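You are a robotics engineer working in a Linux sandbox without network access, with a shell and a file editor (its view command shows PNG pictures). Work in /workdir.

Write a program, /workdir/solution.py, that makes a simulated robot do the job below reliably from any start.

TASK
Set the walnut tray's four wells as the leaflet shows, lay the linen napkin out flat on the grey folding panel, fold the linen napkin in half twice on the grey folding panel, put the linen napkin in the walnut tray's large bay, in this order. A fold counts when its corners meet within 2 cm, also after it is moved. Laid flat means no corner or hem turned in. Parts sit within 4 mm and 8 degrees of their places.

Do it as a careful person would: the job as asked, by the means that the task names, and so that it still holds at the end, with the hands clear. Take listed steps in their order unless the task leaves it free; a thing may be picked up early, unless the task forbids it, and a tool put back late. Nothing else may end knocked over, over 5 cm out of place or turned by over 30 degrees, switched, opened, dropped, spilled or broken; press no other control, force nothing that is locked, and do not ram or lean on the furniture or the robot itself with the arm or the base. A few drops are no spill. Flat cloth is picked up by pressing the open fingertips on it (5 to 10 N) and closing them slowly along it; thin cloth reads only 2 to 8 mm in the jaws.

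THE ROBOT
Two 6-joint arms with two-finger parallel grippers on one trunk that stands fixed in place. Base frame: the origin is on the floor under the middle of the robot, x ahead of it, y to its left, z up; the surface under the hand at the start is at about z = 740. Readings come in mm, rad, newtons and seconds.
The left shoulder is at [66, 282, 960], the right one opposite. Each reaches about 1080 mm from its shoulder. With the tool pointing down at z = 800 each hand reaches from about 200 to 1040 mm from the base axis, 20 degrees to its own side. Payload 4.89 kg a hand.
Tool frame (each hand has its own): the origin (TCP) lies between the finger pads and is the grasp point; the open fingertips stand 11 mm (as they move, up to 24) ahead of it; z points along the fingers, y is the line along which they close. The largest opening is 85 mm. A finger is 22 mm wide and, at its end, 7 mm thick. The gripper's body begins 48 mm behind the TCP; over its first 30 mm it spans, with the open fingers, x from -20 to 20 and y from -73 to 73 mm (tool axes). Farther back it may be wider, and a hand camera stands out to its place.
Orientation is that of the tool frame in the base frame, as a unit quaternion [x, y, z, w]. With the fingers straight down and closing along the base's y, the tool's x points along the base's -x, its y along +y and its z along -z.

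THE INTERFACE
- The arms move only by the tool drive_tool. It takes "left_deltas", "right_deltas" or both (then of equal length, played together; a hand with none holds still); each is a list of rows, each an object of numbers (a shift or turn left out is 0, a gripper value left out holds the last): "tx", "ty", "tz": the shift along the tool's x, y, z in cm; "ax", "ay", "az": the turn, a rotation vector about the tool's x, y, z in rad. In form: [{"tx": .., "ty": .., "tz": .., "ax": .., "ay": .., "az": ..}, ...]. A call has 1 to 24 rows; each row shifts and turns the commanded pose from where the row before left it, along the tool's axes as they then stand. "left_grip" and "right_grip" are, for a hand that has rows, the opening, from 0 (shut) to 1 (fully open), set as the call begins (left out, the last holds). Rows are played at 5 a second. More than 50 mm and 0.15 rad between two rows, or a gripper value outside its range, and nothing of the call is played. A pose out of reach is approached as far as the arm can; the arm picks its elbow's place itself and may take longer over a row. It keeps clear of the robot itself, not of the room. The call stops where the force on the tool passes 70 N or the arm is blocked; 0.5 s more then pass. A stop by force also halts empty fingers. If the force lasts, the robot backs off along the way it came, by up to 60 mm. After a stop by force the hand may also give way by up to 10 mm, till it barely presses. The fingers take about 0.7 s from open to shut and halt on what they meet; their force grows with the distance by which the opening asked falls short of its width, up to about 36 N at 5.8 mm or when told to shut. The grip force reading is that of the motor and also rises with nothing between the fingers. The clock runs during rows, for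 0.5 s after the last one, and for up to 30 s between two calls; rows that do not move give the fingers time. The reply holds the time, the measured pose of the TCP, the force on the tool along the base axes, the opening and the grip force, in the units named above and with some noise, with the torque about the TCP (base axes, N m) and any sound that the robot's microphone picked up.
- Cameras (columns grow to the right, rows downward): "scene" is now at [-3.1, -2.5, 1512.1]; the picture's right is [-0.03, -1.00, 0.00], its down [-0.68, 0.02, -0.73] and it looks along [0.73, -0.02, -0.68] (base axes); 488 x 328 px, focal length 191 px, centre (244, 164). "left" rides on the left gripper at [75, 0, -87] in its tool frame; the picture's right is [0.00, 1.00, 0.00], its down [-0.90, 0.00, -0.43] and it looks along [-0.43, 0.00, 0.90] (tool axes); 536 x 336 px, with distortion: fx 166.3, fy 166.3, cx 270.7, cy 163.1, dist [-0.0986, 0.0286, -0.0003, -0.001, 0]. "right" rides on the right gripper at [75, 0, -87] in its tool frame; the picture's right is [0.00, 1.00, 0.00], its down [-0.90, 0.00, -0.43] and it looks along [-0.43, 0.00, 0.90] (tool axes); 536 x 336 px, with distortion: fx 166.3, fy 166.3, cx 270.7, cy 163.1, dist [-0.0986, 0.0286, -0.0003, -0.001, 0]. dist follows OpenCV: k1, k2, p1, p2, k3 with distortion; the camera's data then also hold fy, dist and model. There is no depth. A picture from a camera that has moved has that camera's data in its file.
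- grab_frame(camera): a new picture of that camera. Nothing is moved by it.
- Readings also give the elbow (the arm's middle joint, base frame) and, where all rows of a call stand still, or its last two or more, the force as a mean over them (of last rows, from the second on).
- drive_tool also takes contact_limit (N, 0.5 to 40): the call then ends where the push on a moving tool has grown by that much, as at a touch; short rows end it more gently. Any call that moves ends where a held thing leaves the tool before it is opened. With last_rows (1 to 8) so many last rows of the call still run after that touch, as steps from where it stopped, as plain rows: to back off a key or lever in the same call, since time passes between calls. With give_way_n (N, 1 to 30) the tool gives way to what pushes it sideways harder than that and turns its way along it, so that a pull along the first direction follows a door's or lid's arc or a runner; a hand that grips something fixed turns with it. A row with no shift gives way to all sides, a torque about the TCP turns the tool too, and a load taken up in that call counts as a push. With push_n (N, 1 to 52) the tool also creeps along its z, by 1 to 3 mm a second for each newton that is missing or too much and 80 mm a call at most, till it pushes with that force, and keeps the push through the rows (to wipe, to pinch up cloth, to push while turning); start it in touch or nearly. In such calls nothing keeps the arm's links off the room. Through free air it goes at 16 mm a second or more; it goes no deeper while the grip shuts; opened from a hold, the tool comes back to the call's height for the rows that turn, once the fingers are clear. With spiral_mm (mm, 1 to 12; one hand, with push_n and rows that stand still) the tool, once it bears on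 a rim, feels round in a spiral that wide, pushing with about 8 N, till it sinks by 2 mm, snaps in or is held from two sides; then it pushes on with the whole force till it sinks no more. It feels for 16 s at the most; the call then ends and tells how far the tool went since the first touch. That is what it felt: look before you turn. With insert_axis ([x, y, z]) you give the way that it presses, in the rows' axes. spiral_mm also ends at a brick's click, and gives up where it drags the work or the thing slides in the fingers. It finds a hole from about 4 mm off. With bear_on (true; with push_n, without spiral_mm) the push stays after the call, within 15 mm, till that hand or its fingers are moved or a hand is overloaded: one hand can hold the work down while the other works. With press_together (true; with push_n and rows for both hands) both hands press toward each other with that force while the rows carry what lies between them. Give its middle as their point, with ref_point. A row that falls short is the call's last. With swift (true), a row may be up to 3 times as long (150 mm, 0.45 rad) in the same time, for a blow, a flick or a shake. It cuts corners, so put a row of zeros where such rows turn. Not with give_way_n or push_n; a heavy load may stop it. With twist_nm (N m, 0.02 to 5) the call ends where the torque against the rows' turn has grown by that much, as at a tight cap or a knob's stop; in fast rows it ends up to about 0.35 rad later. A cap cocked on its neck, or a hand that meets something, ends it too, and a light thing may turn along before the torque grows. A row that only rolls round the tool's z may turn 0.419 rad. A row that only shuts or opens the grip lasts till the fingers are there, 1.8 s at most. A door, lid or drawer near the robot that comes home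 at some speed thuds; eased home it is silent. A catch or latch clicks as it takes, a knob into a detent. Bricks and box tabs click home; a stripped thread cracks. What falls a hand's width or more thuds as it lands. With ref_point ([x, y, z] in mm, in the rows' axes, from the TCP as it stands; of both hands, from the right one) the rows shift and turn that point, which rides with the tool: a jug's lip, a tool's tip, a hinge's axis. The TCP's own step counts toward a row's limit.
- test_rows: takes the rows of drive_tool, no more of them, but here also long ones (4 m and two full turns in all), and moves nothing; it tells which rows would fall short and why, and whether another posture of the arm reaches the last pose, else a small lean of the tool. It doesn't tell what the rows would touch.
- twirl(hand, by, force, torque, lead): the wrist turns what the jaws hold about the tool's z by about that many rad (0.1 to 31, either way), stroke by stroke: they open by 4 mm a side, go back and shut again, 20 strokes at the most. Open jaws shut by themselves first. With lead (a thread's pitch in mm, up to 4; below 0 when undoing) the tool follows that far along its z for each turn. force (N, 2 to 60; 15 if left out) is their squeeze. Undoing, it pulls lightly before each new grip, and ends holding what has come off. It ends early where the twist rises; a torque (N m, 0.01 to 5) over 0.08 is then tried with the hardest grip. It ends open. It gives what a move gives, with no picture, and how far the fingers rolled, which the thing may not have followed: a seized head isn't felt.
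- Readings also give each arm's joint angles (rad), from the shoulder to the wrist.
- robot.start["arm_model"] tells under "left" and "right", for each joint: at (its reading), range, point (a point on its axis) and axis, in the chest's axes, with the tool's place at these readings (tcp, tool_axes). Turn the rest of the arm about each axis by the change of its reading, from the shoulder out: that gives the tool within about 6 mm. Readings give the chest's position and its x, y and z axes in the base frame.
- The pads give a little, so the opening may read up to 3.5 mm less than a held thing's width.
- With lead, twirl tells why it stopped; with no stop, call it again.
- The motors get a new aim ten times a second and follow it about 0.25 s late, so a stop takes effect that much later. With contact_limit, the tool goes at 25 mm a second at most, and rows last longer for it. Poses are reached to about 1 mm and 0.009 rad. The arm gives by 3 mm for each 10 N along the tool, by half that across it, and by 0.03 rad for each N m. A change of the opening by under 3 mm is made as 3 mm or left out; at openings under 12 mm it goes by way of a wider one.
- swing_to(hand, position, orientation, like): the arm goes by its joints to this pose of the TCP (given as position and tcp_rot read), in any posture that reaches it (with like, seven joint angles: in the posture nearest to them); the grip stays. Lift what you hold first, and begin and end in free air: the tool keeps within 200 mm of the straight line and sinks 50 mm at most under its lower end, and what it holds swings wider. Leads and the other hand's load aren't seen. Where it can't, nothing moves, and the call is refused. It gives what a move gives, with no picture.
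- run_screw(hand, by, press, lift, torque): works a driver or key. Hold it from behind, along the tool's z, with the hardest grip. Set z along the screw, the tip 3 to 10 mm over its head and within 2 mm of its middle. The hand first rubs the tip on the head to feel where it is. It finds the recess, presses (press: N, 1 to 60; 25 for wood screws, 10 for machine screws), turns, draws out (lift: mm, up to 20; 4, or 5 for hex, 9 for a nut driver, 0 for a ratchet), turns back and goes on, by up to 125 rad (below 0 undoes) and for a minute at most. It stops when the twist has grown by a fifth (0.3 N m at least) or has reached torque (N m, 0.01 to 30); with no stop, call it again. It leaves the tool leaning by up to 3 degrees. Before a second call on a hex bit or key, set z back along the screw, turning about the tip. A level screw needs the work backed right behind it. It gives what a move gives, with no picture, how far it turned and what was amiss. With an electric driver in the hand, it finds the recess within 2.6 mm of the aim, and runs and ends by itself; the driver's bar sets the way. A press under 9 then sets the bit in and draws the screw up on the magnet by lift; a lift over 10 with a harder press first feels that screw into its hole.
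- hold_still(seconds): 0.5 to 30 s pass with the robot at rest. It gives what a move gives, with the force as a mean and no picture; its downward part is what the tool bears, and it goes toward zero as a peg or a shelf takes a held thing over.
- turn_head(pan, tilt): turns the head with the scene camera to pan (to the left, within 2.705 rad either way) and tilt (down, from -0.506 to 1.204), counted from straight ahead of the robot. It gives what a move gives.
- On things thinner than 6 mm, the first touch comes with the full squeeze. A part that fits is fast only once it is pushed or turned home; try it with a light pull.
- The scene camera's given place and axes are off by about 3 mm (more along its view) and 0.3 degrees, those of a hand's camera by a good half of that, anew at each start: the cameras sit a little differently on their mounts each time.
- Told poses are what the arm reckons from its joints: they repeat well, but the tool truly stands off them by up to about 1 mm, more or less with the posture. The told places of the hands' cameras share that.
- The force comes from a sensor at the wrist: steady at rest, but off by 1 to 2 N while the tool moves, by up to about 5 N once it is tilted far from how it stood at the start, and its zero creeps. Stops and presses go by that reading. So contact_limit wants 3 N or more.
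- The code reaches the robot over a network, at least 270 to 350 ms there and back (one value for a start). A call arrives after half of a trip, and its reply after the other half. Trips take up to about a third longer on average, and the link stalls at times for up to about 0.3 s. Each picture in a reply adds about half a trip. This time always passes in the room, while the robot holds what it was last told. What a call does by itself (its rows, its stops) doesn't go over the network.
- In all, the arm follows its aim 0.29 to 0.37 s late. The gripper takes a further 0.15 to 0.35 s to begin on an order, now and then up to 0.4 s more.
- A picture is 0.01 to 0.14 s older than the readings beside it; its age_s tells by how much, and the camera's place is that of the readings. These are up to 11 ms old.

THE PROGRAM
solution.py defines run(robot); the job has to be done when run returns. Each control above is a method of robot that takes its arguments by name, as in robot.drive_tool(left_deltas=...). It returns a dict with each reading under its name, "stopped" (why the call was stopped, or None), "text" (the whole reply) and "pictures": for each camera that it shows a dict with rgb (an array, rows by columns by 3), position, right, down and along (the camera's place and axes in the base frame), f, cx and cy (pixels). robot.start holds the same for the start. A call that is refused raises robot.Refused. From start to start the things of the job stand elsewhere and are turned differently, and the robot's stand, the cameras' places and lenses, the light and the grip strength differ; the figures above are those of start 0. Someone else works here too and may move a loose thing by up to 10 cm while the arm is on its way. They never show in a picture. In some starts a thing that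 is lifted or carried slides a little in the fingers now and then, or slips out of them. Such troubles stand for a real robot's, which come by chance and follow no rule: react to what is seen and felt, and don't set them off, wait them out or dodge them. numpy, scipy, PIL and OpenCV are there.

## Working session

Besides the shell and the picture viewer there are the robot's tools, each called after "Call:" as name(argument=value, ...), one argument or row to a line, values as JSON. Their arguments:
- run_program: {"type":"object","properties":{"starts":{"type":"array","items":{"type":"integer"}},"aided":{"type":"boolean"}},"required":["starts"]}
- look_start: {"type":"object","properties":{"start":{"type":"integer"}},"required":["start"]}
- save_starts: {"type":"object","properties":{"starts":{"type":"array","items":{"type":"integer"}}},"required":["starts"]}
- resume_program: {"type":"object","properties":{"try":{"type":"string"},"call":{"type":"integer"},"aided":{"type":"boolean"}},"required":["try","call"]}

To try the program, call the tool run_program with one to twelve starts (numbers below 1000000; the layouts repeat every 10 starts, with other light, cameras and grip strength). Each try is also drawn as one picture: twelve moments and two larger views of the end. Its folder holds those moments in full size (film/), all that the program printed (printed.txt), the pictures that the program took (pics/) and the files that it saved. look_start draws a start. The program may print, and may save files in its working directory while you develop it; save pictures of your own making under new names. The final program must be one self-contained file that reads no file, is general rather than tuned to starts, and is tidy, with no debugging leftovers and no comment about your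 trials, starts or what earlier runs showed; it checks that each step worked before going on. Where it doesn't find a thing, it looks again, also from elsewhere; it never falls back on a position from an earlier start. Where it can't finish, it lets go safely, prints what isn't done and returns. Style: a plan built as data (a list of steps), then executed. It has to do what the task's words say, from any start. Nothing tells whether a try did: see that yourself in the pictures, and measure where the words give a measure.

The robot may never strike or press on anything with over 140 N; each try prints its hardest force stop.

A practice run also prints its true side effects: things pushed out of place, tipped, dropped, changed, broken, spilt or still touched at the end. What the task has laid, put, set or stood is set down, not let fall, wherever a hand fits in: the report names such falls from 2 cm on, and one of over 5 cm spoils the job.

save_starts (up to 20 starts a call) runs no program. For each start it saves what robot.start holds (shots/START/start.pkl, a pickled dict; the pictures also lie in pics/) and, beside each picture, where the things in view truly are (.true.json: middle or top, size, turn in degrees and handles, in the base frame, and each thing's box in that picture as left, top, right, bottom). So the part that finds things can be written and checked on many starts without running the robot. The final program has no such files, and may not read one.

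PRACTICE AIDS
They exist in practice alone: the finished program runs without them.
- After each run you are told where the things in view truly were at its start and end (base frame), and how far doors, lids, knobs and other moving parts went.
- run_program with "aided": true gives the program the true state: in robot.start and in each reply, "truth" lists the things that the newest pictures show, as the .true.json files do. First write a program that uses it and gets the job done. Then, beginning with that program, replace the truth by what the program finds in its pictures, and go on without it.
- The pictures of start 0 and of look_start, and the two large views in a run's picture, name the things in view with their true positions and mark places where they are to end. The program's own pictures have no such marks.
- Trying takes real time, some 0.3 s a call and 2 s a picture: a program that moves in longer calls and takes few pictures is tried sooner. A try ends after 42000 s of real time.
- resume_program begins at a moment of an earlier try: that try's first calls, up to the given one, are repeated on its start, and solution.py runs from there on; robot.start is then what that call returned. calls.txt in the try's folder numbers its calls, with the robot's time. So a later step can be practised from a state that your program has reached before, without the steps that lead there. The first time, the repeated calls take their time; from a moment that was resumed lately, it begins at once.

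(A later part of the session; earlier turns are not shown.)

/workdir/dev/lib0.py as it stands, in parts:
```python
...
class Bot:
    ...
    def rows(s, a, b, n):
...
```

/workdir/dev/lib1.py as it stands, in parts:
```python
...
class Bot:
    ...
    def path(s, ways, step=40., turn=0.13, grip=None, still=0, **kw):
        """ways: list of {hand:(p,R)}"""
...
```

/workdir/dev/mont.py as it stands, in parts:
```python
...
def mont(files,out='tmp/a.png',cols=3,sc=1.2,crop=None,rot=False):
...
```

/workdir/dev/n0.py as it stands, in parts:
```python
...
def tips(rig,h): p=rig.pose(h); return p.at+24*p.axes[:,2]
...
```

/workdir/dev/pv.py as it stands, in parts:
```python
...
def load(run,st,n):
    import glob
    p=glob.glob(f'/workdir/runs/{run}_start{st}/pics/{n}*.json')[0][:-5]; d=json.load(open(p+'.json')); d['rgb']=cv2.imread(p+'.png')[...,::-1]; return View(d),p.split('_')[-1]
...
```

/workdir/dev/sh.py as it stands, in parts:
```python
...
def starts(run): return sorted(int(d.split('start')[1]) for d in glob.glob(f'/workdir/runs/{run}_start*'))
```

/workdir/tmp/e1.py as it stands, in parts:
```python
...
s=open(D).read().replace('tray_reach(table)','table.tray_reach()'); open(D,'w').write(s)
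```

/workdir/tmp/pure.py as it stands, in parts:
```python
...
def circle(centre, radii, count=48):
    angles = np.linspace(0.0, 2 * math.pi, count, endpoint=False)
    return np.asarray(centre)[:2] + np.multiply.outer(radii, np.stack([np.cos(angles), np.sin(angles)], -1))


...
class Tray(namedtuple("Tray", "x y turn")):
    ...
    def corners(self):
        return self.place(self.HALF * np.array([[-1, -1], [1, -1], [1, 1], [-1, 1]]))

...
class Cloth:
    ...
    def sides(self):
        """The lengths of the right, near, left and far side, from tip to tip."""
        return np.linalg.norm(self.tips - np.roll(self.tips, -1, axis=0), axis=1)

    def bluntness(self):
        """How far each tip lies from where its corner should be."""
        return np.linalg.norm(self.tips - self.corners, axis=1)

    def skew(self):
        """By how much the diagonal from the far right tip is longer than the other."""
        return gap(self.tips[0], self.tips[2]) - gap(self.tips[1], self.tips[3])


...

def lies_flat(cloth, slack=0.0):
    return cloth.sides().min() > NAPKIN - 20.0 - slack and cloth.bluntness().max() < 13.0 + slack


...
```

Call:
run_program(
  starts=[41237,52918,63409,74560,85671,96782,107893,218904,329015,430126,541232,652343],
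)

```text
start 41237: the program ran to its end; ended at 814 s after 432 calls; force stops 0; side effects: none; picture: runs/065_start41237/film.png
truly, at the start (base frame, mm): walnut tray middle [810.0, -435.0, 748.0], turned -41.0 degrees; espresso tumbler middle [857.0, 275.0, 768.0], turned -41.0 degrees; mousse glass middle [633.0, 32.0, 769.0], turned 148.0 degrees; fluted cake middle [757.0, 32.0, 765.0], turned 88.0 degrees; pistachio macaron middle [604.0, 108.0, 754.0], turned -10.0 degrees; raspberry macaron middle [753.0, 128.0, 756.0], turned 7.0 degrees; linen napkin middle [999.0, 136.0, 748.0], its own corners [[973.0, 1.0, 741.0], [862.0, 36.0, 742.0], [950.0, 297.0, 741.0], [1085.0, 242.0, 741.0]], 48% lying open; grey folding panel top [830.0, -200.0, 740.0], turned 0.0 degrees; walnut tray's large bay top [835.0, -406.0, 747.0], turned -41.0 degrees; slate platter middle [716.0, 140.0, 742.0], turned -94.0 degrees
truly, at the end (base frame, mm): walnut tray middle [812.0, -437.0, 748.0], turned -41.0 degrees; espresso tumbler middle [665.0, -465.0, 775.0], turned -41.0 degrees; mousse glass middle [713.0, -507.0, 773.0], turned 151.0 degrees; fluted cake middle [759.0, -547.0, 767.0], turned 91.0 degrees; pistachio macaron middle [806.0, -587.0, 758.0], turned -7.0 degrees; raspberry macaron middle [807.0, -587.0, 781.0], turned 9.0 degrees; linen napkin middle [842.0, -403.0, 750.0], its own corners [[853.0, -513.0, 749.0], [847.0, -506.0, 754.0], [845.0, -507.0, 755.0], [856.0, -508.0, 748.0]], 26% lying open; grey folding panel top [830.0, -200.0, 740.0], turned 0.0 degrees; walnut tray's large bay top [837.0, -408.0, 747.0], turned -41.0 degrees; slate platter middle [716.0, 140.0, 742.0], turned -94.0 degrees
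All steps are done.

start 52918: the program ran to its end; ended at 843 s after 473 calls; force stops 0; side effects: none; picture: runs/065_start52918/film.png
truly, at the start (base frame, mm): walnut tray middle [816.0, -458.0, 748.0], turned 109.0 degrees; espresso tumbler middle [789.0, 337.0, 773.0], turned -90.0 degrees; mousse glass middle [599.0, 54.0, 766.0], turned 38.0 degrees; fluted cake middle [695.0, 462.0, 760.0], turned 17.0 degrees; pistachio macaron middle [692.0, 348.0, 756.0], turned -86.0 degrees; raspberry macaron middle [627.0, 279.0, 755.0], turned 132.0 degrees; linen napkin middle [982.0, 348.0, 749.0], its own corners [[939.0, 210.0, 741.0], [831.0, 276.0, 741.0], [968.0, 517.0, 741.0], [1094.0, 436.0, 741.0]], 48% lying open; grey folding panel top [830.0, -50.0, 740.0], turned 0.0 degrees; walnut tray's large bay top [780.0, -470.0, 747.0], turned 109.0 degrees; slate platter middle [730.0, 272.0, 742.0], turned -90.0 degrees
truly, at the end (base frame, mm): walnut tray middle [816.0, -458.0, 748.0], turned 109.0 degrees; espresso tumbler middle [958.0, -509.0, 775.0], turned -90.0 degrees; mousse glass middle [938.0, -449.0, 773.0], turned 38.0 degrees; fluted cake middle [918.0, -388.0, 767.0], turned 8.0 degrees; pistachio macaron middle [898.0, -332.0, 758.0], turned -85.0 degrees; raspberry macaron middle [899.0, -333.0, 781.0], turned 133.0 degrees; linen napkin middle [770.0, -475.0, 750.0], its own corners [[722.0, -573.0, 751.0], [726.0, -569.0, 757.0], [722.0, -565.0, 754.0], [727.0, -574.0, 750.0]], 26% lying open; grey folding panel top [830.0, -50.0, 740.0], turned 0.0 degrees; walnut tray's large bay top [780.0, -470.0, 747.0], turned 109.0 degrees; slate platter middle [744.0, 272.0, 742.0], turned -90.0 degrees
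All steps are done.

start 63409: the program ran to its end; ended at 765 s after 390 calls; force stops 0; side effects: none; picture: runs/065_start63409/film.png
truly, at the start (base frame, mm): walnut tray middle [842.0, -484.0, 748.0], turned 113.0 degrees; espresso tumbler middle [660.0, 376.0, 772.0], turned 55.0 degrees; mousse glass middle [790.0, 420.0, 766.0], turned -88.0 degrees; fluted cake middle [619.0, 277.0, 764.0], turned -73.0 degrees; pistachio macaron middle [748.0, 249.0, 756.0], turned -48.0 degrees; raspberry macaron middle [638.0, 191.0, 756.0], turned 59.0 degrees; linen napkin middle [1016.0, 359.0, 750.0], its own corners [[1024.0, 215.0, 741.0], [899.0, 247.0, 741.0], [954.0, 509.0, 768.0], [1092.0, 484.0, 741.0]], 43% lying open; grey folding panel top [830.0, -50.0, 740.0], turned 0.0 degrees; walnut tray's large bay top [807.0, -499.0, 747.0], turned 113.0 degrees; slate platter middle [728.0, 264.0, 742.0], turned -92.0 degrees
truly, at the end (base frame, mm): walnut tray middle [842.0, -484.0, 748.0], turned 113.0 degrees; espresso tumbler middle [987.0, -524.0, 775.0], turned 52.0 degrees; mousse glass middle [962.0, -465.0, 773.0], turned -84.0 degrees; fluted cake middle [937.0, -408.0, 767.0], turned -76.0 degrees; pistachio macaron middle [914.0, -352.0, 758.0], turned -49.0 degrees; raspberry macaron middle [915.0, -353.0, 781.0], turned 58.0 degrees; linen napkin middle [795.0, -508.0, 750.0], its own corners [[754.0, -608.0, 757.0], [757.0, -603.0, 755.0], [755.0, -601.0, 755.0], [761.0, -608.0, 749.0]], 26% lying open; grey folding panel top [830.0, -50.0, 740.0], turned 0.0 degrees; walnut tray's large bay top [807.0, -499.0, 747.0], turned 113.0 degrees; slate platter middle [740.0, 273.0, 742.0], turned -98.0 degrees
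All steps are done.

start 74560: the program ran to its end; ended at 829 s after 446 calls; force stops 0; side effects: none; picture: runs/065_start74560/film.png
truly, at the start (base frame, mm): walnut tray middle [814.0, -429.0, 748.0], turned 92.0 degrees; espresso tumbler middle [742.0, 311.0, 773.0], turned -92.0 degrees; mousse glass middle [641.0, 291.0, 771.0], turned -137.0 degrees; fluted cake middle [738.0, 148.0, 765.0], turned -48.0 degrees; pistachio macaron middle [805.0, 165.0, 756.0], turned -179.0 degrees; raspberry macaron middle [764.0, 431.0, 751.0], turned -95.0 degrees; linen napkin middle [1008.0, 349.0, 749.0], its own corners [[986.0, 214.0, 741.0], [872.0, 244.0, 742.0], [1000.0, 499.0, 777.0], [1082.0, 463.0, 741.0]], 45% lying open; grey folding panel top [830.0, -100.0, 740.0], turned 0.0 degrees; walnut tray's large bay top [776.0, -431.0, 747.0], turned 92.0 degrees; slate platter middle [730.0, 215.0, 742.0], turned -90.0 degrees
truly, at the end (base frame, mm): walnut tray middle [814.0, -429.0, 748.0], turned 92.0 degrees; espresso tumbler middle [935.0, -519.0, 775.0], turned -89.0 degrees; mousse glass middle [933.0, -454.0, 773.0], turned -145.0 degrees; fluted cake middle [931.0, -393.0, 767.0], turned -52.0 degrees; pistachio macaron middle [929.0, -332.0, 758.0], turned -178.0 degrees; raspberry macaron middle [929.0, -332.0, 781.0], turned -97.0 degrees; linen napkin middle [759.0, -434.0, 750.0], its own corners [[686.0, -515.0, 750.0], [691.0, -511.0, 755.0], [691.0, -505.0, 753.0], [691.0, -517.0, 749.0]], 26% lying open; grey folding panel top [830.0, -100.0, 740.0], turned 0.0 degrees; walnut tray's large bay top [776.0, -431.0, 747.0], turned 92.0 degrees; slate platter middle [745.0, 214.0, 742.0], turned -90.0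 degrees
All steps are done.

start 85671: the program ran to its end; ended at 750 s after 388 calls; force stops 0; side effects: none; picture: runs/065_start85671/film.png
truly, at the start (base frame, mm): walnut tray middle [846.0, -443.0, 748.0], turned -48.0 degrees; espresso tumbler middle [787.0, 299.0, 768.0], turned -165.0 degrees; mousse glass middle [602.0, 34.0, 769.0], turned 90.0 degrees; fluted cake middle [635.0, 100.0, 765.0], turned -130.0 degrees; pistachio macaron middle [720.0, 43.0, 756.0], turned -65.0 degrees; raspberry macaron middle [702.0, 174.0, 756.0], turned -157.0 degrees; linen napkin middle [991.0, 209.0, 748.0], its own corners [[961.0, 67.0, 741.0], [845.0, 124.0, 742.0], [969.0, 378.0, 741.0], [1105.0, 307.0, 741.0]], 48% lying open; grey folding panel top [830.0, -200.0, 740.0], turned 0.0 degrees; walnut tray's large bay top [874.0, -417.0, 747.0], turned -48.0 degrees; slate platter middle [718.0, 116.0, 742.0], turned -94.0 degrees
truly, at the end (base frame, mm): walnut tray middle [847.0, -444.0, 748.0], turned -47.0 degrees; espresso tumbler middle [696.0, -456.0, 775.0], turned -163.0 degrees; mousse glass middle [741.0, -504.0, 773.0], turned 93.0 degrees; fluted cake middle [783.0, -548.0, 767.0], turned -128.0 degrees; pistachio macaron middle [824.0, -592.0, 758.0], turned -63.0 degrees; raspberry macaron middle [824.0, -593.0, 781.0], turned -155.0 degrees; linen napkin middle [878.0, -418.0, 750.0], its own corners [[876.0, -525.0, 756.0], [875.0, -521.0, 755.0], [872.0, -519.0, 754.0], [882.0, -524.0, 751.0]], 26% lying open; grey folding panel top [830.0, -200.0, 740.0], turned 0.0 degrees; walnut tray's large bay top [875.0, -418.0, 747.0], turned -47.0 degrees; slate platter middle [727.0, 124.0, 742.0], turned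 -98.0 degrees
All steps are done.

start 96782: the program ran to its end; ended at 717 s after 367 calls; force stops 0; side effects: none; picture: runs/065_start96782/film.png
truly, at the start (base frame, mm): walnut tray middle [864.0, -445.0, 748.0], turned 147.0 degrees; espresso tumbler middle [759.0, 170.0, 773.0], turned -72.0 degrees; mousse glass middle [687.0, 55.0, 771.0], turned -111.0 degrees; fluted cake middle [657.0, 146.0, 765.0], turned 28.0 degrees; pistachio macaron middle [782.0, 32.0, 756.0], turned -172.0 degrees; raspberry macaron middle [762.0, 287.0, 751.0], turned -29.0 degrees; linen napkin middle [960.0, 204.0, 749.0], its own corners [[986.0, 64.0, 741.0], [855.0, 73.0, 743.0], [875.0, 351.0, 741.0], [1062.0, 333.0, 741.0]], 47% lying open; grey folding panel top [830.0, -200.0, 740.0], turned 0.0 degrees; walnut tray's large bay top [844.0, -476.0, 747.0], turned 147.0 degrees; slate platter middle [717.0, 128.0, 742.0], turned -89.0 degrees
truly, at the end (base frame, mm): walnut tray middle [868.0, -442.0, 748.0], turned 146.0 degrees; espresso tumbler middle [1012.0, -396.0, 775.0], turned -76.0 degrees; mousse glass middle [956.0, -360.0, 773.0], turned -112.0 degrees; fluted cake middle [906.0, -325.0, 767.0], turned 27.0 degrees; pistachio macaron middle [856.0, -292.0, 758.0], turned -172.0 degrees; raspberry macaron middle [855.0, -290.0, 781.0], turned -30.0 degrees; linen napkin middle [845.0, -485.0, 750.0], its own corners [[866.0, -592.0, 753.0], [860.0, -584.0, 754.0], [860.0, -585.0, 756.0], [870.0, -589.0, 748.0]], 26% lying open; grey folding panel top [830.0, -200.0, 740.0], turned 0.0 degrees; walnut tray's large bay top [847.0, -474.0, 747.0], turned 146.0 degrees; slate platter middle [731.0, 128.0, 742.0],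 turned -90.0 degrees
All steps are done.

start 107893: the program ran to its end; ended at 1003 s after 576 calls; force stops 0; side effects: none; picture: runs/065_start107893/film.png
truly, at the start (base frame, mm): walnut tray middle [772.0, -373.0, 748.0], turned -165.0 degrees; espresso tumbler middle [630.0, 159.0, 773.0], turned -65.0 degrees; mousse glass middle [868.0, 385.0, 766.0], turned -80.0 degrees; fluted cake middle [795.0, 299.0, 765.0], turned -19.0 degrees; pistachio macaron middle [800.0, 197.0, 756.0], turned 2.0 degrees; raspberry macaron middle [770.0, 423.0, 751.0], turned -126.0 degrees; linen napkin middle [999.0, 253.0, 750.0], its own corners [[973.0, 112.0, 741.0], [855.0, 163.0, 742.0], [1002.0, 404.0, 778.0], [1095.0, 357.0, 741.0]], 44% lying open; grey folding panel top [830.0, -100.0, 740.0], turned 0.0 degrees; walnut tray's large bay top [782.0, -410.0, 747.0], turned -165.0 degrees
truly, at the end (base frame, mm): walnut tray middle [772.0, -409.0, 748.0], turned -165.0 degrees; espresso tumbler middle [831.0, -271.0, 775.0], turned -65.0 degrees; mousse glass middle [769.0, -287.0, 773.0], turned -80.0 degrees; fluted cake middle [709.0, -303.0, 767.0], turned -19.0 degrees; pistachio macaron middle [652.0, -318.0, 758.0], turned 3.0 degrees; raspberry macaron middle [652.0, -318.0, 781.0], turned -125.0 degrees; linen napkin middle [780.0, -456.0, 750.0], its own corners [[728.0, -551.0, 750.0], [731.0, -547.0, 751.0], [732.0, -545.0, 752.0], [732.0, -553.0, 750.0]], 26% lying open; grey folding panel top [830.0, -100.0, 740.0], turned 0.0 degrees; walnut tray's large bay top [782.0, -446.0, 747.0], turned -165.0 degrees; slate platter middle [732.0, 229.0, 742.0], turned -90.0 degrees
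All steps are done.

start 218904: the program ran to its end; ended at 742 s after 387 calls; force stops 0; side effects: none; picture: runs/065_start218904/film.png
truly, at the start (base frame, mm): walnut tray middle [831.0, -428.0, 748.0], turned 103.0 degrees; espresso tumbler middle [789.0, 310.0, 773.0], turned 23.0 degrees; mousse glass middle [645.0, 137.0, 771.0], turned 39.0 degrees; fluted cake middle [797.0, 220.0, 765.0], turned 148.0 degrees; pistachio macaron middle [643.0, 223.0, 756.0], turned 111.0 degrees; raspberry macaron middle [724.0, 409.0, 751.0], turned 125.0 degrees; linen napkin middle [983.0, 324.0, 749.0], its own corners [[999.0, 182.0, 741.0], [868.0, 201.0, 742.0], [905.0, 474.0, 741.0], [1053.0, 450.0, 741.0]], 48% lying open; grey folding panel top [830.0, -100.0, 740.0], turned 0.0 degrees; walnut tray's large bay top [794.0, -437.0, 747.0], turned 103.0 degrees; slate platter middle [716.0, 220.0, 742.0], turned -95.0 degrees
truly, at the end (base frame, mm): walnut tray middle [831.0, -428.0, 748.0], turned 103.0 degrees; espresso tumbler middle [966.0, -493.0, 775.0], turned 22.0 degrees; mousse glass middle [952.0, -431.0, 773.0], turned 39.0 degrees; fluted cake middle [938.0, -370.0, 767.0], turned 148.0 degrees; pistachio macaron middle [926.0, -312.0, 758.0], turned 111.0 degrees; raspberry macaron middle [926.0, -311.0, 781.0], turned 124.0 degrees; linen napkin middle [780.0, -444.0, 750.0], its own corners [[722.0, -533.0, 752.0], [726.0, -533.0, 756.0], [722.0, -526.0, 753.0], [726.0, -534.0, 749.0]], 26% lying open; grey folding panel top [830.0, -100.0, 740.0], turned 0.0 degrees; walnut tray's large bay top [794.0, -437.0, 747.0], turned 103.0 degrees; slate platter middle [727.0, 228.0, 742.0], turned -101.0 degrees
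All steps are done.

start 329015: the program ran to its end; ended at 681 s after 364 calls; force stops 0; side effects: none; picture: runs/065_start329015/film.png
truly, at the start (base frame, mm): walnut tray middle [811.0, -616.0, 748.0], turned 164.0 degrees; espresso tumbler middle [720.0, 334.0, 768.0], turned 173.0 degrees; mousse glass middle [609.0, -87.0, 766.0], turned 150.0 degrees; fluted cake middle [707.0, 234.0, 764.0], turned -36.0 degrees; pistachio macaron middle [858.0, 271.0, 751.0], turned -173.0 degrees; raspberry macaron middle [648.0, 72.0, 756.0], turned 34.0 degrees; linen napkin middle [978.0, 216.0, 748.0], its own corners [[1019.0, 77.0, 741.0], [892.0, 69.0, 742.0], [875.0, 354.0, 741.0], [1034.0, 354.0, 741.0]], 49% lying open; grey folding panel top [830.0, -200.0, 740.0], turned 0.0 degrees; walnut tray's large bay top [800.0, -653.0, 747.0], turned 164.0 degrees; slate platter middle [717.0, 121.0, 742.0], turned -89.0 degrees
truly, at the end (base frame, mm): walnut tray middle [811.0, -616.0, 748.0], turned 164.0 degrees; espresso tumbler middle [933.0, -527.0, 775.0], turned 174.0 degrees; mousse glass middle [871.0, -510.0, 773.0], turned 150.0 degrees; fluted cake middle [811.0, -493.0, 767.0], turned -33.0 degrees; pistachio macaron middle [752.0, -478.0, 758.0], turned -174.0 degrees; raspberry macaron middle [753.0, -477.0, 781.0], turned 34.0 degrees; linen napkin middle [792.0, -665.0, 750.0], its own corners [[698.0, -715.0, 756.0], [701.0, -716.0, 756.0], [703.0, -709.0, 754.0], [703.0, -721.0, 750.0]], 26% lying open; grey folding panel top [830.0, -200.0, 740.0], turned 0.0 degrees; walnut tray's large bay top [800.0, -653.0, 747.0], turned 164.0 degrees; slate platter middle [730.0, 121.0, 742.0], turned -89.0 degrees
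All steps are done.

start 430126: the program ran to its end; ended at 725 s after 387 calls; force stops 0; side effects: none; picture: runs/065_start430126/film.png
truly, at the start (base frame, mm): walnut tray middle [848.0, -434.0, 748.0], turned -95.0 degrees; espresso tumbler middle [689.0, 170.0, 773.0], turned -63.0 degrees; mousse glass middle [649.0, 73.0, 771.0], turned -56.0 degrees; fluted cake middle [645.0, 261.0, 760.0], turned 33.0 degrees; pistachio macaron middle [768.0, 23.0, 756.0], turned 18.0 degrees; raspberry macaron middle [715.0, 279.0, 751.0], turned 82.0 degrees; linen napkin middle [1011.0, 180.0, 751.0], its own corners [[1025.0, 38.0, 741.0], [896.0, 54.0, 742.0], [937.0, 335.0, 741.0], [1088.0, 306.0, 742.0]], 47% lying open; grey folding panel top [830.0, -200.0, 740.0], turned 0.0 degrees; walnut tray's large bay top [886.0, -438.0, 747.0], turned -95.0 degrees; slate platter middle [723.0, 110.0, 742.0], turned -89.0 degrees
truly, at the end (base frame, mm): walnut tray middle [881.0, -383.0, 748.0], turned -95.0 degrees; espresso tumbler middle [773.0, -279.0, 775.0], turned -62.0 degrees; mousse glass middle [767.0, -344.0, 773.0], turned -55.0 degrees; fluted cake middle [763.0, -405.0, 767.0], turned 34.0 degrees; pistachio macaron middle [756.0, -466.0, 758.0], turned 18.0 degrees; raspberry macaron middle [756.0, -466.0, 781.0], turned 82.0 degrees; linen napkin middle [928.0, -391.0, 750.0], its own corners [[842.0, -458.0, 753.0], [846.0, -451.0, 755.0], [849.0, -450.0, 755.0], [843.0, -457.0, 748.0]], 26% lying open; grey folding panel top [830.0, -200.0, 740.0], turned 0.0 degrees; walnut tray's large bay top [919.0, -387.0, 747.0], turned -95.0 degrees; slate platter middle [734.0, 117.0, 742.0], turned -93.0 degrees
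All steps are done.

start 541232: the program ran to its end; ended at 767 s after 417 calls; force stops 0; side effects: none; picture: runs/065_start541232/film.png
truly, at the start (base frame, mm): walnut tray middle [864.0, -445.0, 748.0], turned 147.0 degrees; espresso tumbler middle [759.0, 170.0, 773.0], turned -72.0 degrees; mousse glass middle [687.0, 55.0, 771.0], turned -111.0 degrees; fluted cake middle [657.0, 146.0, 765.0], turned 28.0 degrees; pistachio macaron middle [782.0, 32.0, 756.0], turned -172.0 degrees; raspberry macaron middle [762.0, 287.0, 751.0], turned -29.0 degrees; linen napkin middle [960.0, 204.0, 749.0], its own corners [[986.0, 64.0, 741.0], [855.0, 73.0, 743.0], [875.0, 351.0, 741.0], [1062.0, 333.0, 741.0]], 47% lying open; grey folding panel top [830.0, -200.0, 740.0], turned 0.0 degrees; walnut tray's large bay top [844.0, -476.0, 747.0], turned 147.0 degrees; slate platter middle [717.0, 128.0, 742.0], turned -89.0 degrees
truly, at the end (base frame, mm): walnut tray middle [866.0, -443.0, 748.0], turned 147.0 degrees; espresso tumbler middle [1008.0, -394.0, 775.0], turned -71.0 degrees; mousse glass middle [954.0, -358.0, 773.0], turned -111.0 degrees; fluted cake middle [901.0, -325.0, 767.0], turned 28.0 degrees; pistachio macaron middle [850.0, -292.0, 758.0], turned -171.0 degrees; raspberry macaron middle [849.0, -292.0, 781.0], turned -29.0 degrees; linen napkin middle [843.0, -473.0, 750.0], its own corners [[818.0, -370.0, 754.0], [818.0, -373.0, 755.0], [823.0, -375.0, 754.0], [814.0, -372.0, 748.0]], 26% lying open; grey folding panel top [830.0, -200.0, 740.0], turned 0.0 degrees; walnut tray's large bay top [845.0, -475.0, 747.0], turned 147.0 degrees; slate platter middle [731.0, 128.0, 742.0], turned -89.0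 degrees
All steps are done.

start 652343: the program ran to its end; ended at 773 s after 424 calls; force stops 0; side effects: none; picture: runs/065_start652343/film.png
truly, at the start (base frame, mm): walnut tray middle [772.0, -373.0, 748.0], turned -165.0 degrees; espresso tumbler middle [630.0, 159.0, 773.0], turned -65.0 degrees; mousse glass middle [868.0, 385.0, 766.0], turned -80.0 degrees; fluted cake middle [795.0, 299.0, 765.0], turned -19.0 degrees; pistachio macaron middle [800.0, 197.0, 756.0], turned 2.0 degrees; raspberry macaron middle [770.0, 423.0, 751.0], turned -126.0 degrees; linen napkin middle [999.0, 253.0, 750.0], its own corners [[973.0, 112.0, 741.0], [855.0, 163.0, 742.0], [1002.0, 404.0, 778.0], [1095.0, 357.0, 741.0]], 44% lying open; grey folding panel top [830.0, -100.0, 740.0], turned 0.0 degrees; walnut tray's large bay top [782.0, -410.0, 747.0], turned -165.0 degrees; slate platter middle [715.0, 230.0, 742.0], turned -90.0 degrees
truly, at the end (base frame, mm): walnut tray middle [771.0, -411.0, 748.0], turned -165.0 degrees; espresso tumbler middle [831.0, -272.0, 775.0], turned -64.0 degrees; mousse glass middle [768.0, -289.0, 773.0], turned -80.0 degrees; fluted cake middle [708.0, -305.0, 767.0], turned -19.0 degrees; pistachio macaron middle [649.0, -322.0, 758.0], turned 3.0 degrees; raspberry macaron middle [649.0, -321.0, 781.0], turned -125.0 degrees; linen napkin middle [781.0, -43.0, 742.0], its own corners [[934.0, -118.0, 749.0], [629.0, -108.0, 744.0], [621.0, -108.0, 748.0], [935.0, -115.0, 743.0]], 49% lying open; grey folding panel top [830.0, -100.0, 740.0], turned 0.0 degrees; walnut tray's large bay top [781.0, -448.0, 747.0], turned -165.0 degrees; slate platter middle [728.0, 229.0, 742.0], turned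 -90.0 degrees
Stopped: the corners of the first fold do not meet. Not done: fold the napkin in half; fold the napkin in half again; put the napkin in the large bay; put the tray back; look over the wells once more
```

```bash
cd /workdir && cat > dev/t85.py <<'E'
import sys,glob,json,runpy,numpy as np,cv2
sys.path.insert(0,'dev'); from mont import mont; from sh import starts
G=runpy.run_path('tmp/pure.py'); ims=[]
for run in('043','048','049','050','057','063','064','065'):
  for st in starts(run):
    L=[]
    for j in sorted(glob.glob(f'runs/{run}_start{st}/pics/*_right.json')):
        c=json.load(open(j))
        if abs(c['position'][2]-1110)<6 and not j.endswith('000_right.json'): L.append((j,c))
    if not L: continue
    j,c=L[-1]
    c['rgb']=cv2.imread(j[:-5]+'.png')[...,::-1]; v=G['View'](c); y=v.origin[1]
    cl=G['find_cloth'](v,(520,y-260),(1060,y+260),743.0); s=cl.sides()
    if max(s[[1,3]])>156.5 or max(s[[0,2]])>314 or cl.bluntness().max()>7 or st==652343: print(run,st,s.round(),cl.bluntness().round(),G['is_halved'](cl),len(L))
    if st==652343:
      for j,c in L[-2:]:
        c['rgb']=cv2.imread(j[:-5]+'.png')[...,::-1]; v=G['View'](c); y=v.origin[1]
        X,Y=np.meshgrid(np.arange(970,570,-.6),np.arange(y+190,y-190,-.6),indexing='ij')
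        ims.append(np.ascontiguousarray(np.nan_to_num(G['sample'](v,np.stack([X,Y,X*0+742],-1))).clip(0,255).astype(np.uint8)[...,::-1]))
      for p in cl.tips: cv2.circle(ims[-1],(int((y+190-p[1])/.6),int((970-p[0])/.6)),3,(255,0,0))
mont(ims,cols=2,sc=1)
E
python3 dev/t85.py
```

```text
043 713 [244. 308. 262. 302.] [ 1.  5. 18.  6.] False 5
043 717 [310. 153. 318. 153.] [1. 5. 3. 1.] True 4
048 721 [312. 155. 314. 152.] [1. 6. 1. 4.] True 4
048 728 [314. 152. 313. 150.] [1. 8. 1. 5.] True 5
048 730 [303. 150. 308. 147.] [1. 7. 2. 4.] True 4
048 731 [312. 153. 315. 151.] [1. 5. 1. 4.] True 4
049 734 [309. 153. 315. 151.] [1. 4. 3. 2.] True 4
049 739 [312. 155. 315. 147.] [4. 5. 4. 3.] True 4
049 740 [310. 155. 317. 153.] [2. 6. 1. 3.] True 4
050 745 [310. 150. 308. 151.] [1. 7. 3. 5.] True 4
050 747 [312. 154. 316. 149.] [1. 5. 3. 5.] True 4
050 748 [310. 152. 315. 153.] [2. 6. 2. 3.] True 4
050 753 [290. 292. 288. 297.] [ 1. 22.  3.  5.] False 9
057 777 [310. 153. 314. 150.] [2. 5. 3. 4.] True 4
064 701 [313. 154. 319. 146.] [4. 3. 4. 4.] True 4
064 781 [310. 152. 315. 151.] [1. 6. 3. 4.] True 4
064 799 [313. 156. 319. 152.] [1. 3. 3. 4.] True 4
064 803 [310. 153. 315. 149.] [3. 7. 1. 1.] True 4
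064 805 [307. 153. 317. 149.] [1. 6. 1. 6.] True 4
065 41237 [308. 154. 317. 154.] [1. 5. 2. 3.] True 4
065 74560 [310. 157. 314. 152.] [0. 4. 1. 3.] True 4
065 96782 [315. 149. 314. 151.] [2. 8. 3. 4.] True 4
065 107893 [312. 156. 316. 151.] [1. 5. 0. 3.] True 4
065 218904 [312. 155. 316. 151.] [1. 4. 3. 4.] True 4
065 430126 [307. 152. 311. 149.] [1. 7. 3. 4.] True 4
065 652343 [314. 138. 311. 149.] [ 3. 19.  4.  4.] False 7
```

View /workdir/tmp/a.png

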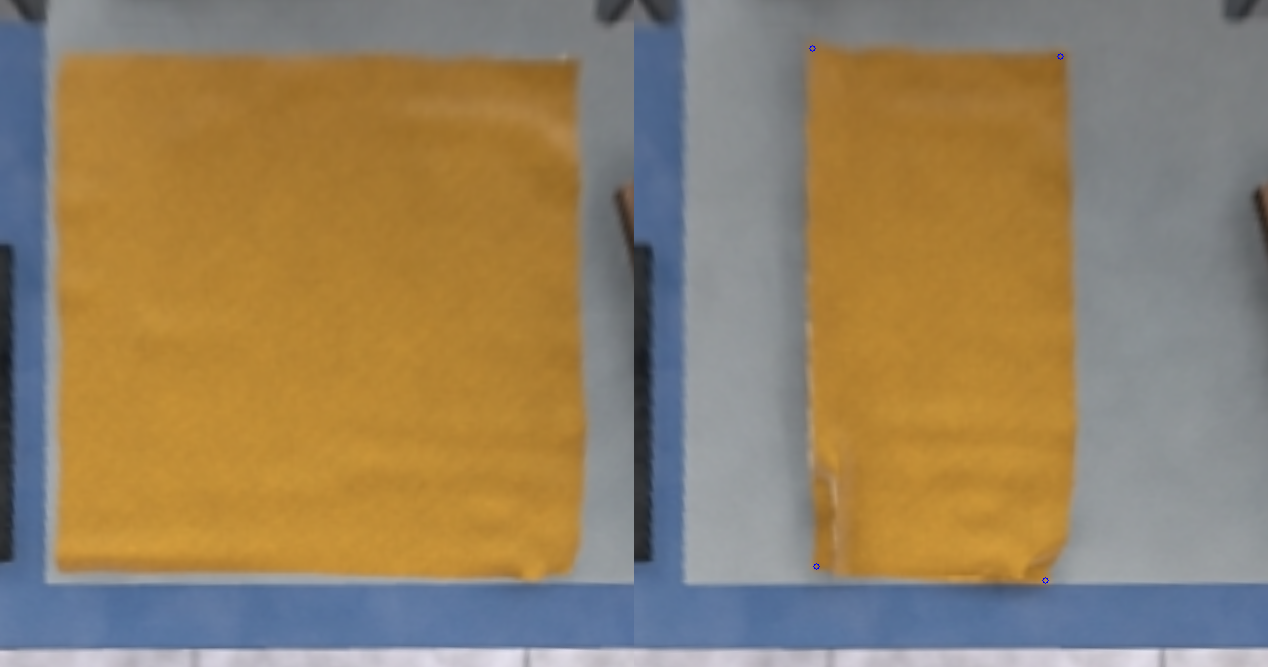

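```bash
cd /workdir && cat > dev/t86.py <<'E'
import sys,glob,json,runpy,numpy as np,cv2
sys.path.insert(0,'dev'); from mont import mont; from sh import starts
G=runpy.run_path('tmp/pure.py'); ims=[]; run,st=sys.argv[1:3]
for j in sorted(glob.glob(f'runs/{run}_start{st}/pics/*t.json')):
    c=json.load(open(j)); n=j.split('/')[-1][:-5]; z=c['position'][2]
    if n[:3]=='000' or not(abs(z-1110)<6 or abs(z-1040)<6 and 'left' in n): continue
    c['rgb']=cv2.imread(j[:-5]+'.png')[...,::-1]; v=G['View'](c); y=v.origin[1]
    cl=G['find_cloth'](v,(520,y-300),(1160,y+300),743.0); print(n,cl.sides().round(),cl.bluntness().round(),round(cl.skew()),G['lies_flat'](cl))
    m=cl.tips.mean(0)
    X,Y=np.meshgrid(np.arange(m[0]+190,m[0]-190,-1),np.arange(m[1]+190,m[1]-190,-1),indexing='ij')
    ims.append(np.ascontiguousarray(np.nan_to_num(G['sample'](v,np.stack([X,Y,X*0+742],-1))).clip(0,255).astype(np.uint8)[...,::-1])); cv2.putText(ims[-1],n,(4,16),0,.55,(0,255,0),2)
mont(ims,cols=4,sc=1)
E
python3 dev/t86.py 065 652343
```

```text
363_left [162. 299. 122. 305.] [17. 16. 19.  8.] -11 False
373_left [191. 300. 162. 283.] [22. 31.  3. 13.] -87 False
392_right [297. 313. 296. 301.] [ 6. 10. 11.  6.] 11 True
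402_right [295. 308. 302. 302.] [ 6. 13.  2.  6.] 19 True
414_right [296. 312. 307. 302.] [ 1. 14.  3.  7.] 0 False
418_left [294. 311. 301. 297.] [ 6. 16.  5.  9.] 4 False
437_right [286. 306. 294. 303.] [ 2. 22.  9.  6.] 5 False
446_right [301. 302. 305. 305.] [ 2. 12.  2.  6.] 1 True
459_right [302. 305. 305. 303.] [ 2. 11.  1.  6.] 0 True
475_right [314. 138. 311. 149.] [ 3. 19.  4.  4.] -8 False
```

View /workdir/tmp/a.png

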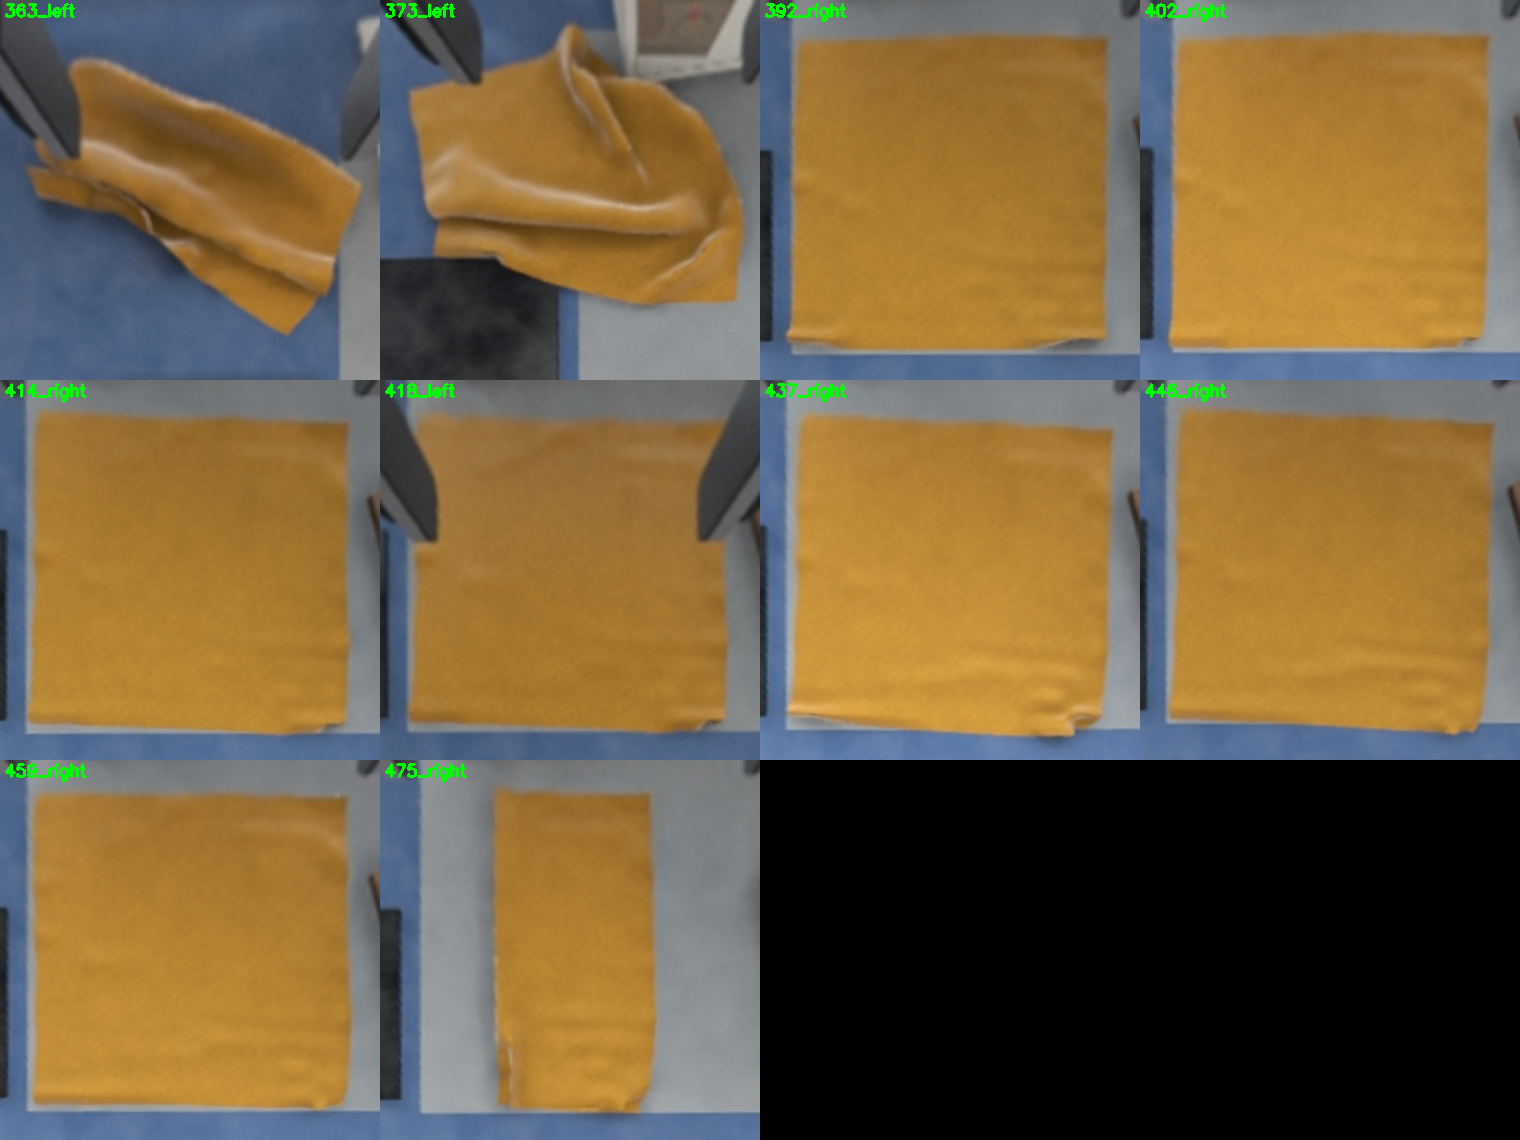

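```bash
cd /workdir; cat dev/probe.py | head -40; ls dev | tr '\n' ' '; diff <(sed -n '/^def corner_hold/,/^def lay_out/p' runs/050_start753/solution.py) <(sed -n '/^def corner_hold/,/^def lay_out/p' solution.py)
```

```text
def run(robot):
    s=robot.start
    print({k:s[k] for k in s if k.startswith(('right_op','right_gr','right_con','right_pos','left_op','left_gr','stopped'))})
    raise SystemError('probe only')
aid.py b.sh build.sh cl.sh e1.py e10.py e11.py e2.py e3.py e4.py e5.py e6.py e7.py e8.py e9.py ed.py f1.py f2.py g1.py g2.py k1.py ld.py lg.sh lib0.py lib1.py m0.py m1.py m2.py m3.py m4.py m5.py m6.py m7.py m8.py mock.py mont.py n0.py n1.py names.py napmock.py nl.sh pl.py probe.py pure.sh pv.py sh.py t1.py t2.py t20.py t21.py t22.py t23.py t24.py t25.py t26.py t27.py t28.py t3.py t4.py t40.py t41.py t42.py t43.py t44.py t45.py t46.py t47.py t48.py t49.py t5.py t50.py t6.py t60.py t61.py t62.py t63.py t64.py t65.py t66.py t67.py t68.py t69.py t7.py t70.py t71.py t72.py t73.py t74.py t75.py t76.py t80.py t81.py t82.py t83.py t84.py t85.py t86.py tv.py w1.py w2.py w3.py w4.py w5.py w6.py w7.py wrap.py x1.py 103c103
<         if scoop(table, holds, 7.0):
---
>         if scoop(table, holds, ON_CORNERS, 7.0):
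```

```bash
cd /workdir && cat > dev/t87.py <<'E'
import sys,glob,json,runpy,numpy as np,cv2
sys.path.insert(0,'dev'); from mont import mont; from sh import starts
G=runpy.run_path('tmp/pure.py'); ims=[]; rows=[]
for run in sys.argv[1:]:
  for st in starts(run):
    L=[]
    for j in sorted(glob.glob(f'runs/{run}_start{st}/pics/*_right.json')):
        c=json.load(open(j))
        if abs(c['position'][2]-1110)<6 and not j.endswith('000_right.json'): L.append((j,c))
    if len(L)<3: continue
    out=[];b=[]
    for j,c in L[:2]:
        c['rgb']=cv2.imread(j[:-5]+'.png')[...,::-1]; v=G['View'](c); y=v.origin[1]
        cl=G['find_cloth'](v,(520,y-260),(1060,y+260),743.0); b+=[cl.bluntness()[2],cl.bluntness()[1]]; o=[]
        for k,(a0,a1) in((2,(15,-65)),(1,(65,-15))):
            p=cl.corners[k]; X,Y=np.meshgrid(p[0]+np.arange(45,-15,-.8),p[1]+np.arange(a0,a1,-.8),indexing='ij')
            o.append(np.nan_to_num(G['sample'](v,np.stack([X,Y,X*0+742],-1))).clip(0,255).astype(np.uint8)[...,::-1])
        out.append(np.hstack(o))
    im=np.ascontiguousarray(np.vstack(out)); cv2.putText(im,f'{st} n{len(L)}',(50,14),0,.45,(0,0,0),1); ims.append(cv2.copyMakeBorder(im,0,5,0,5,0)); rows.append(b)
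    if len(L)>4 or max(b[2:])>8: print(run,st,len(L),np.round(b))
print(np.percentile(rows,[10,50,90],axis=0).round(1)); mont(ims,cols=7,sc=1)
E
python3 dev/t87.py 057 063 064 065
```

```text
065 652343 7 [11. 10.  2. 13.]
[[ 7.8  9.2  1.8  1.4]
 [11.1 11.   3.2  3. ]
 [12.9 13.1  5.1  4.8]]
```

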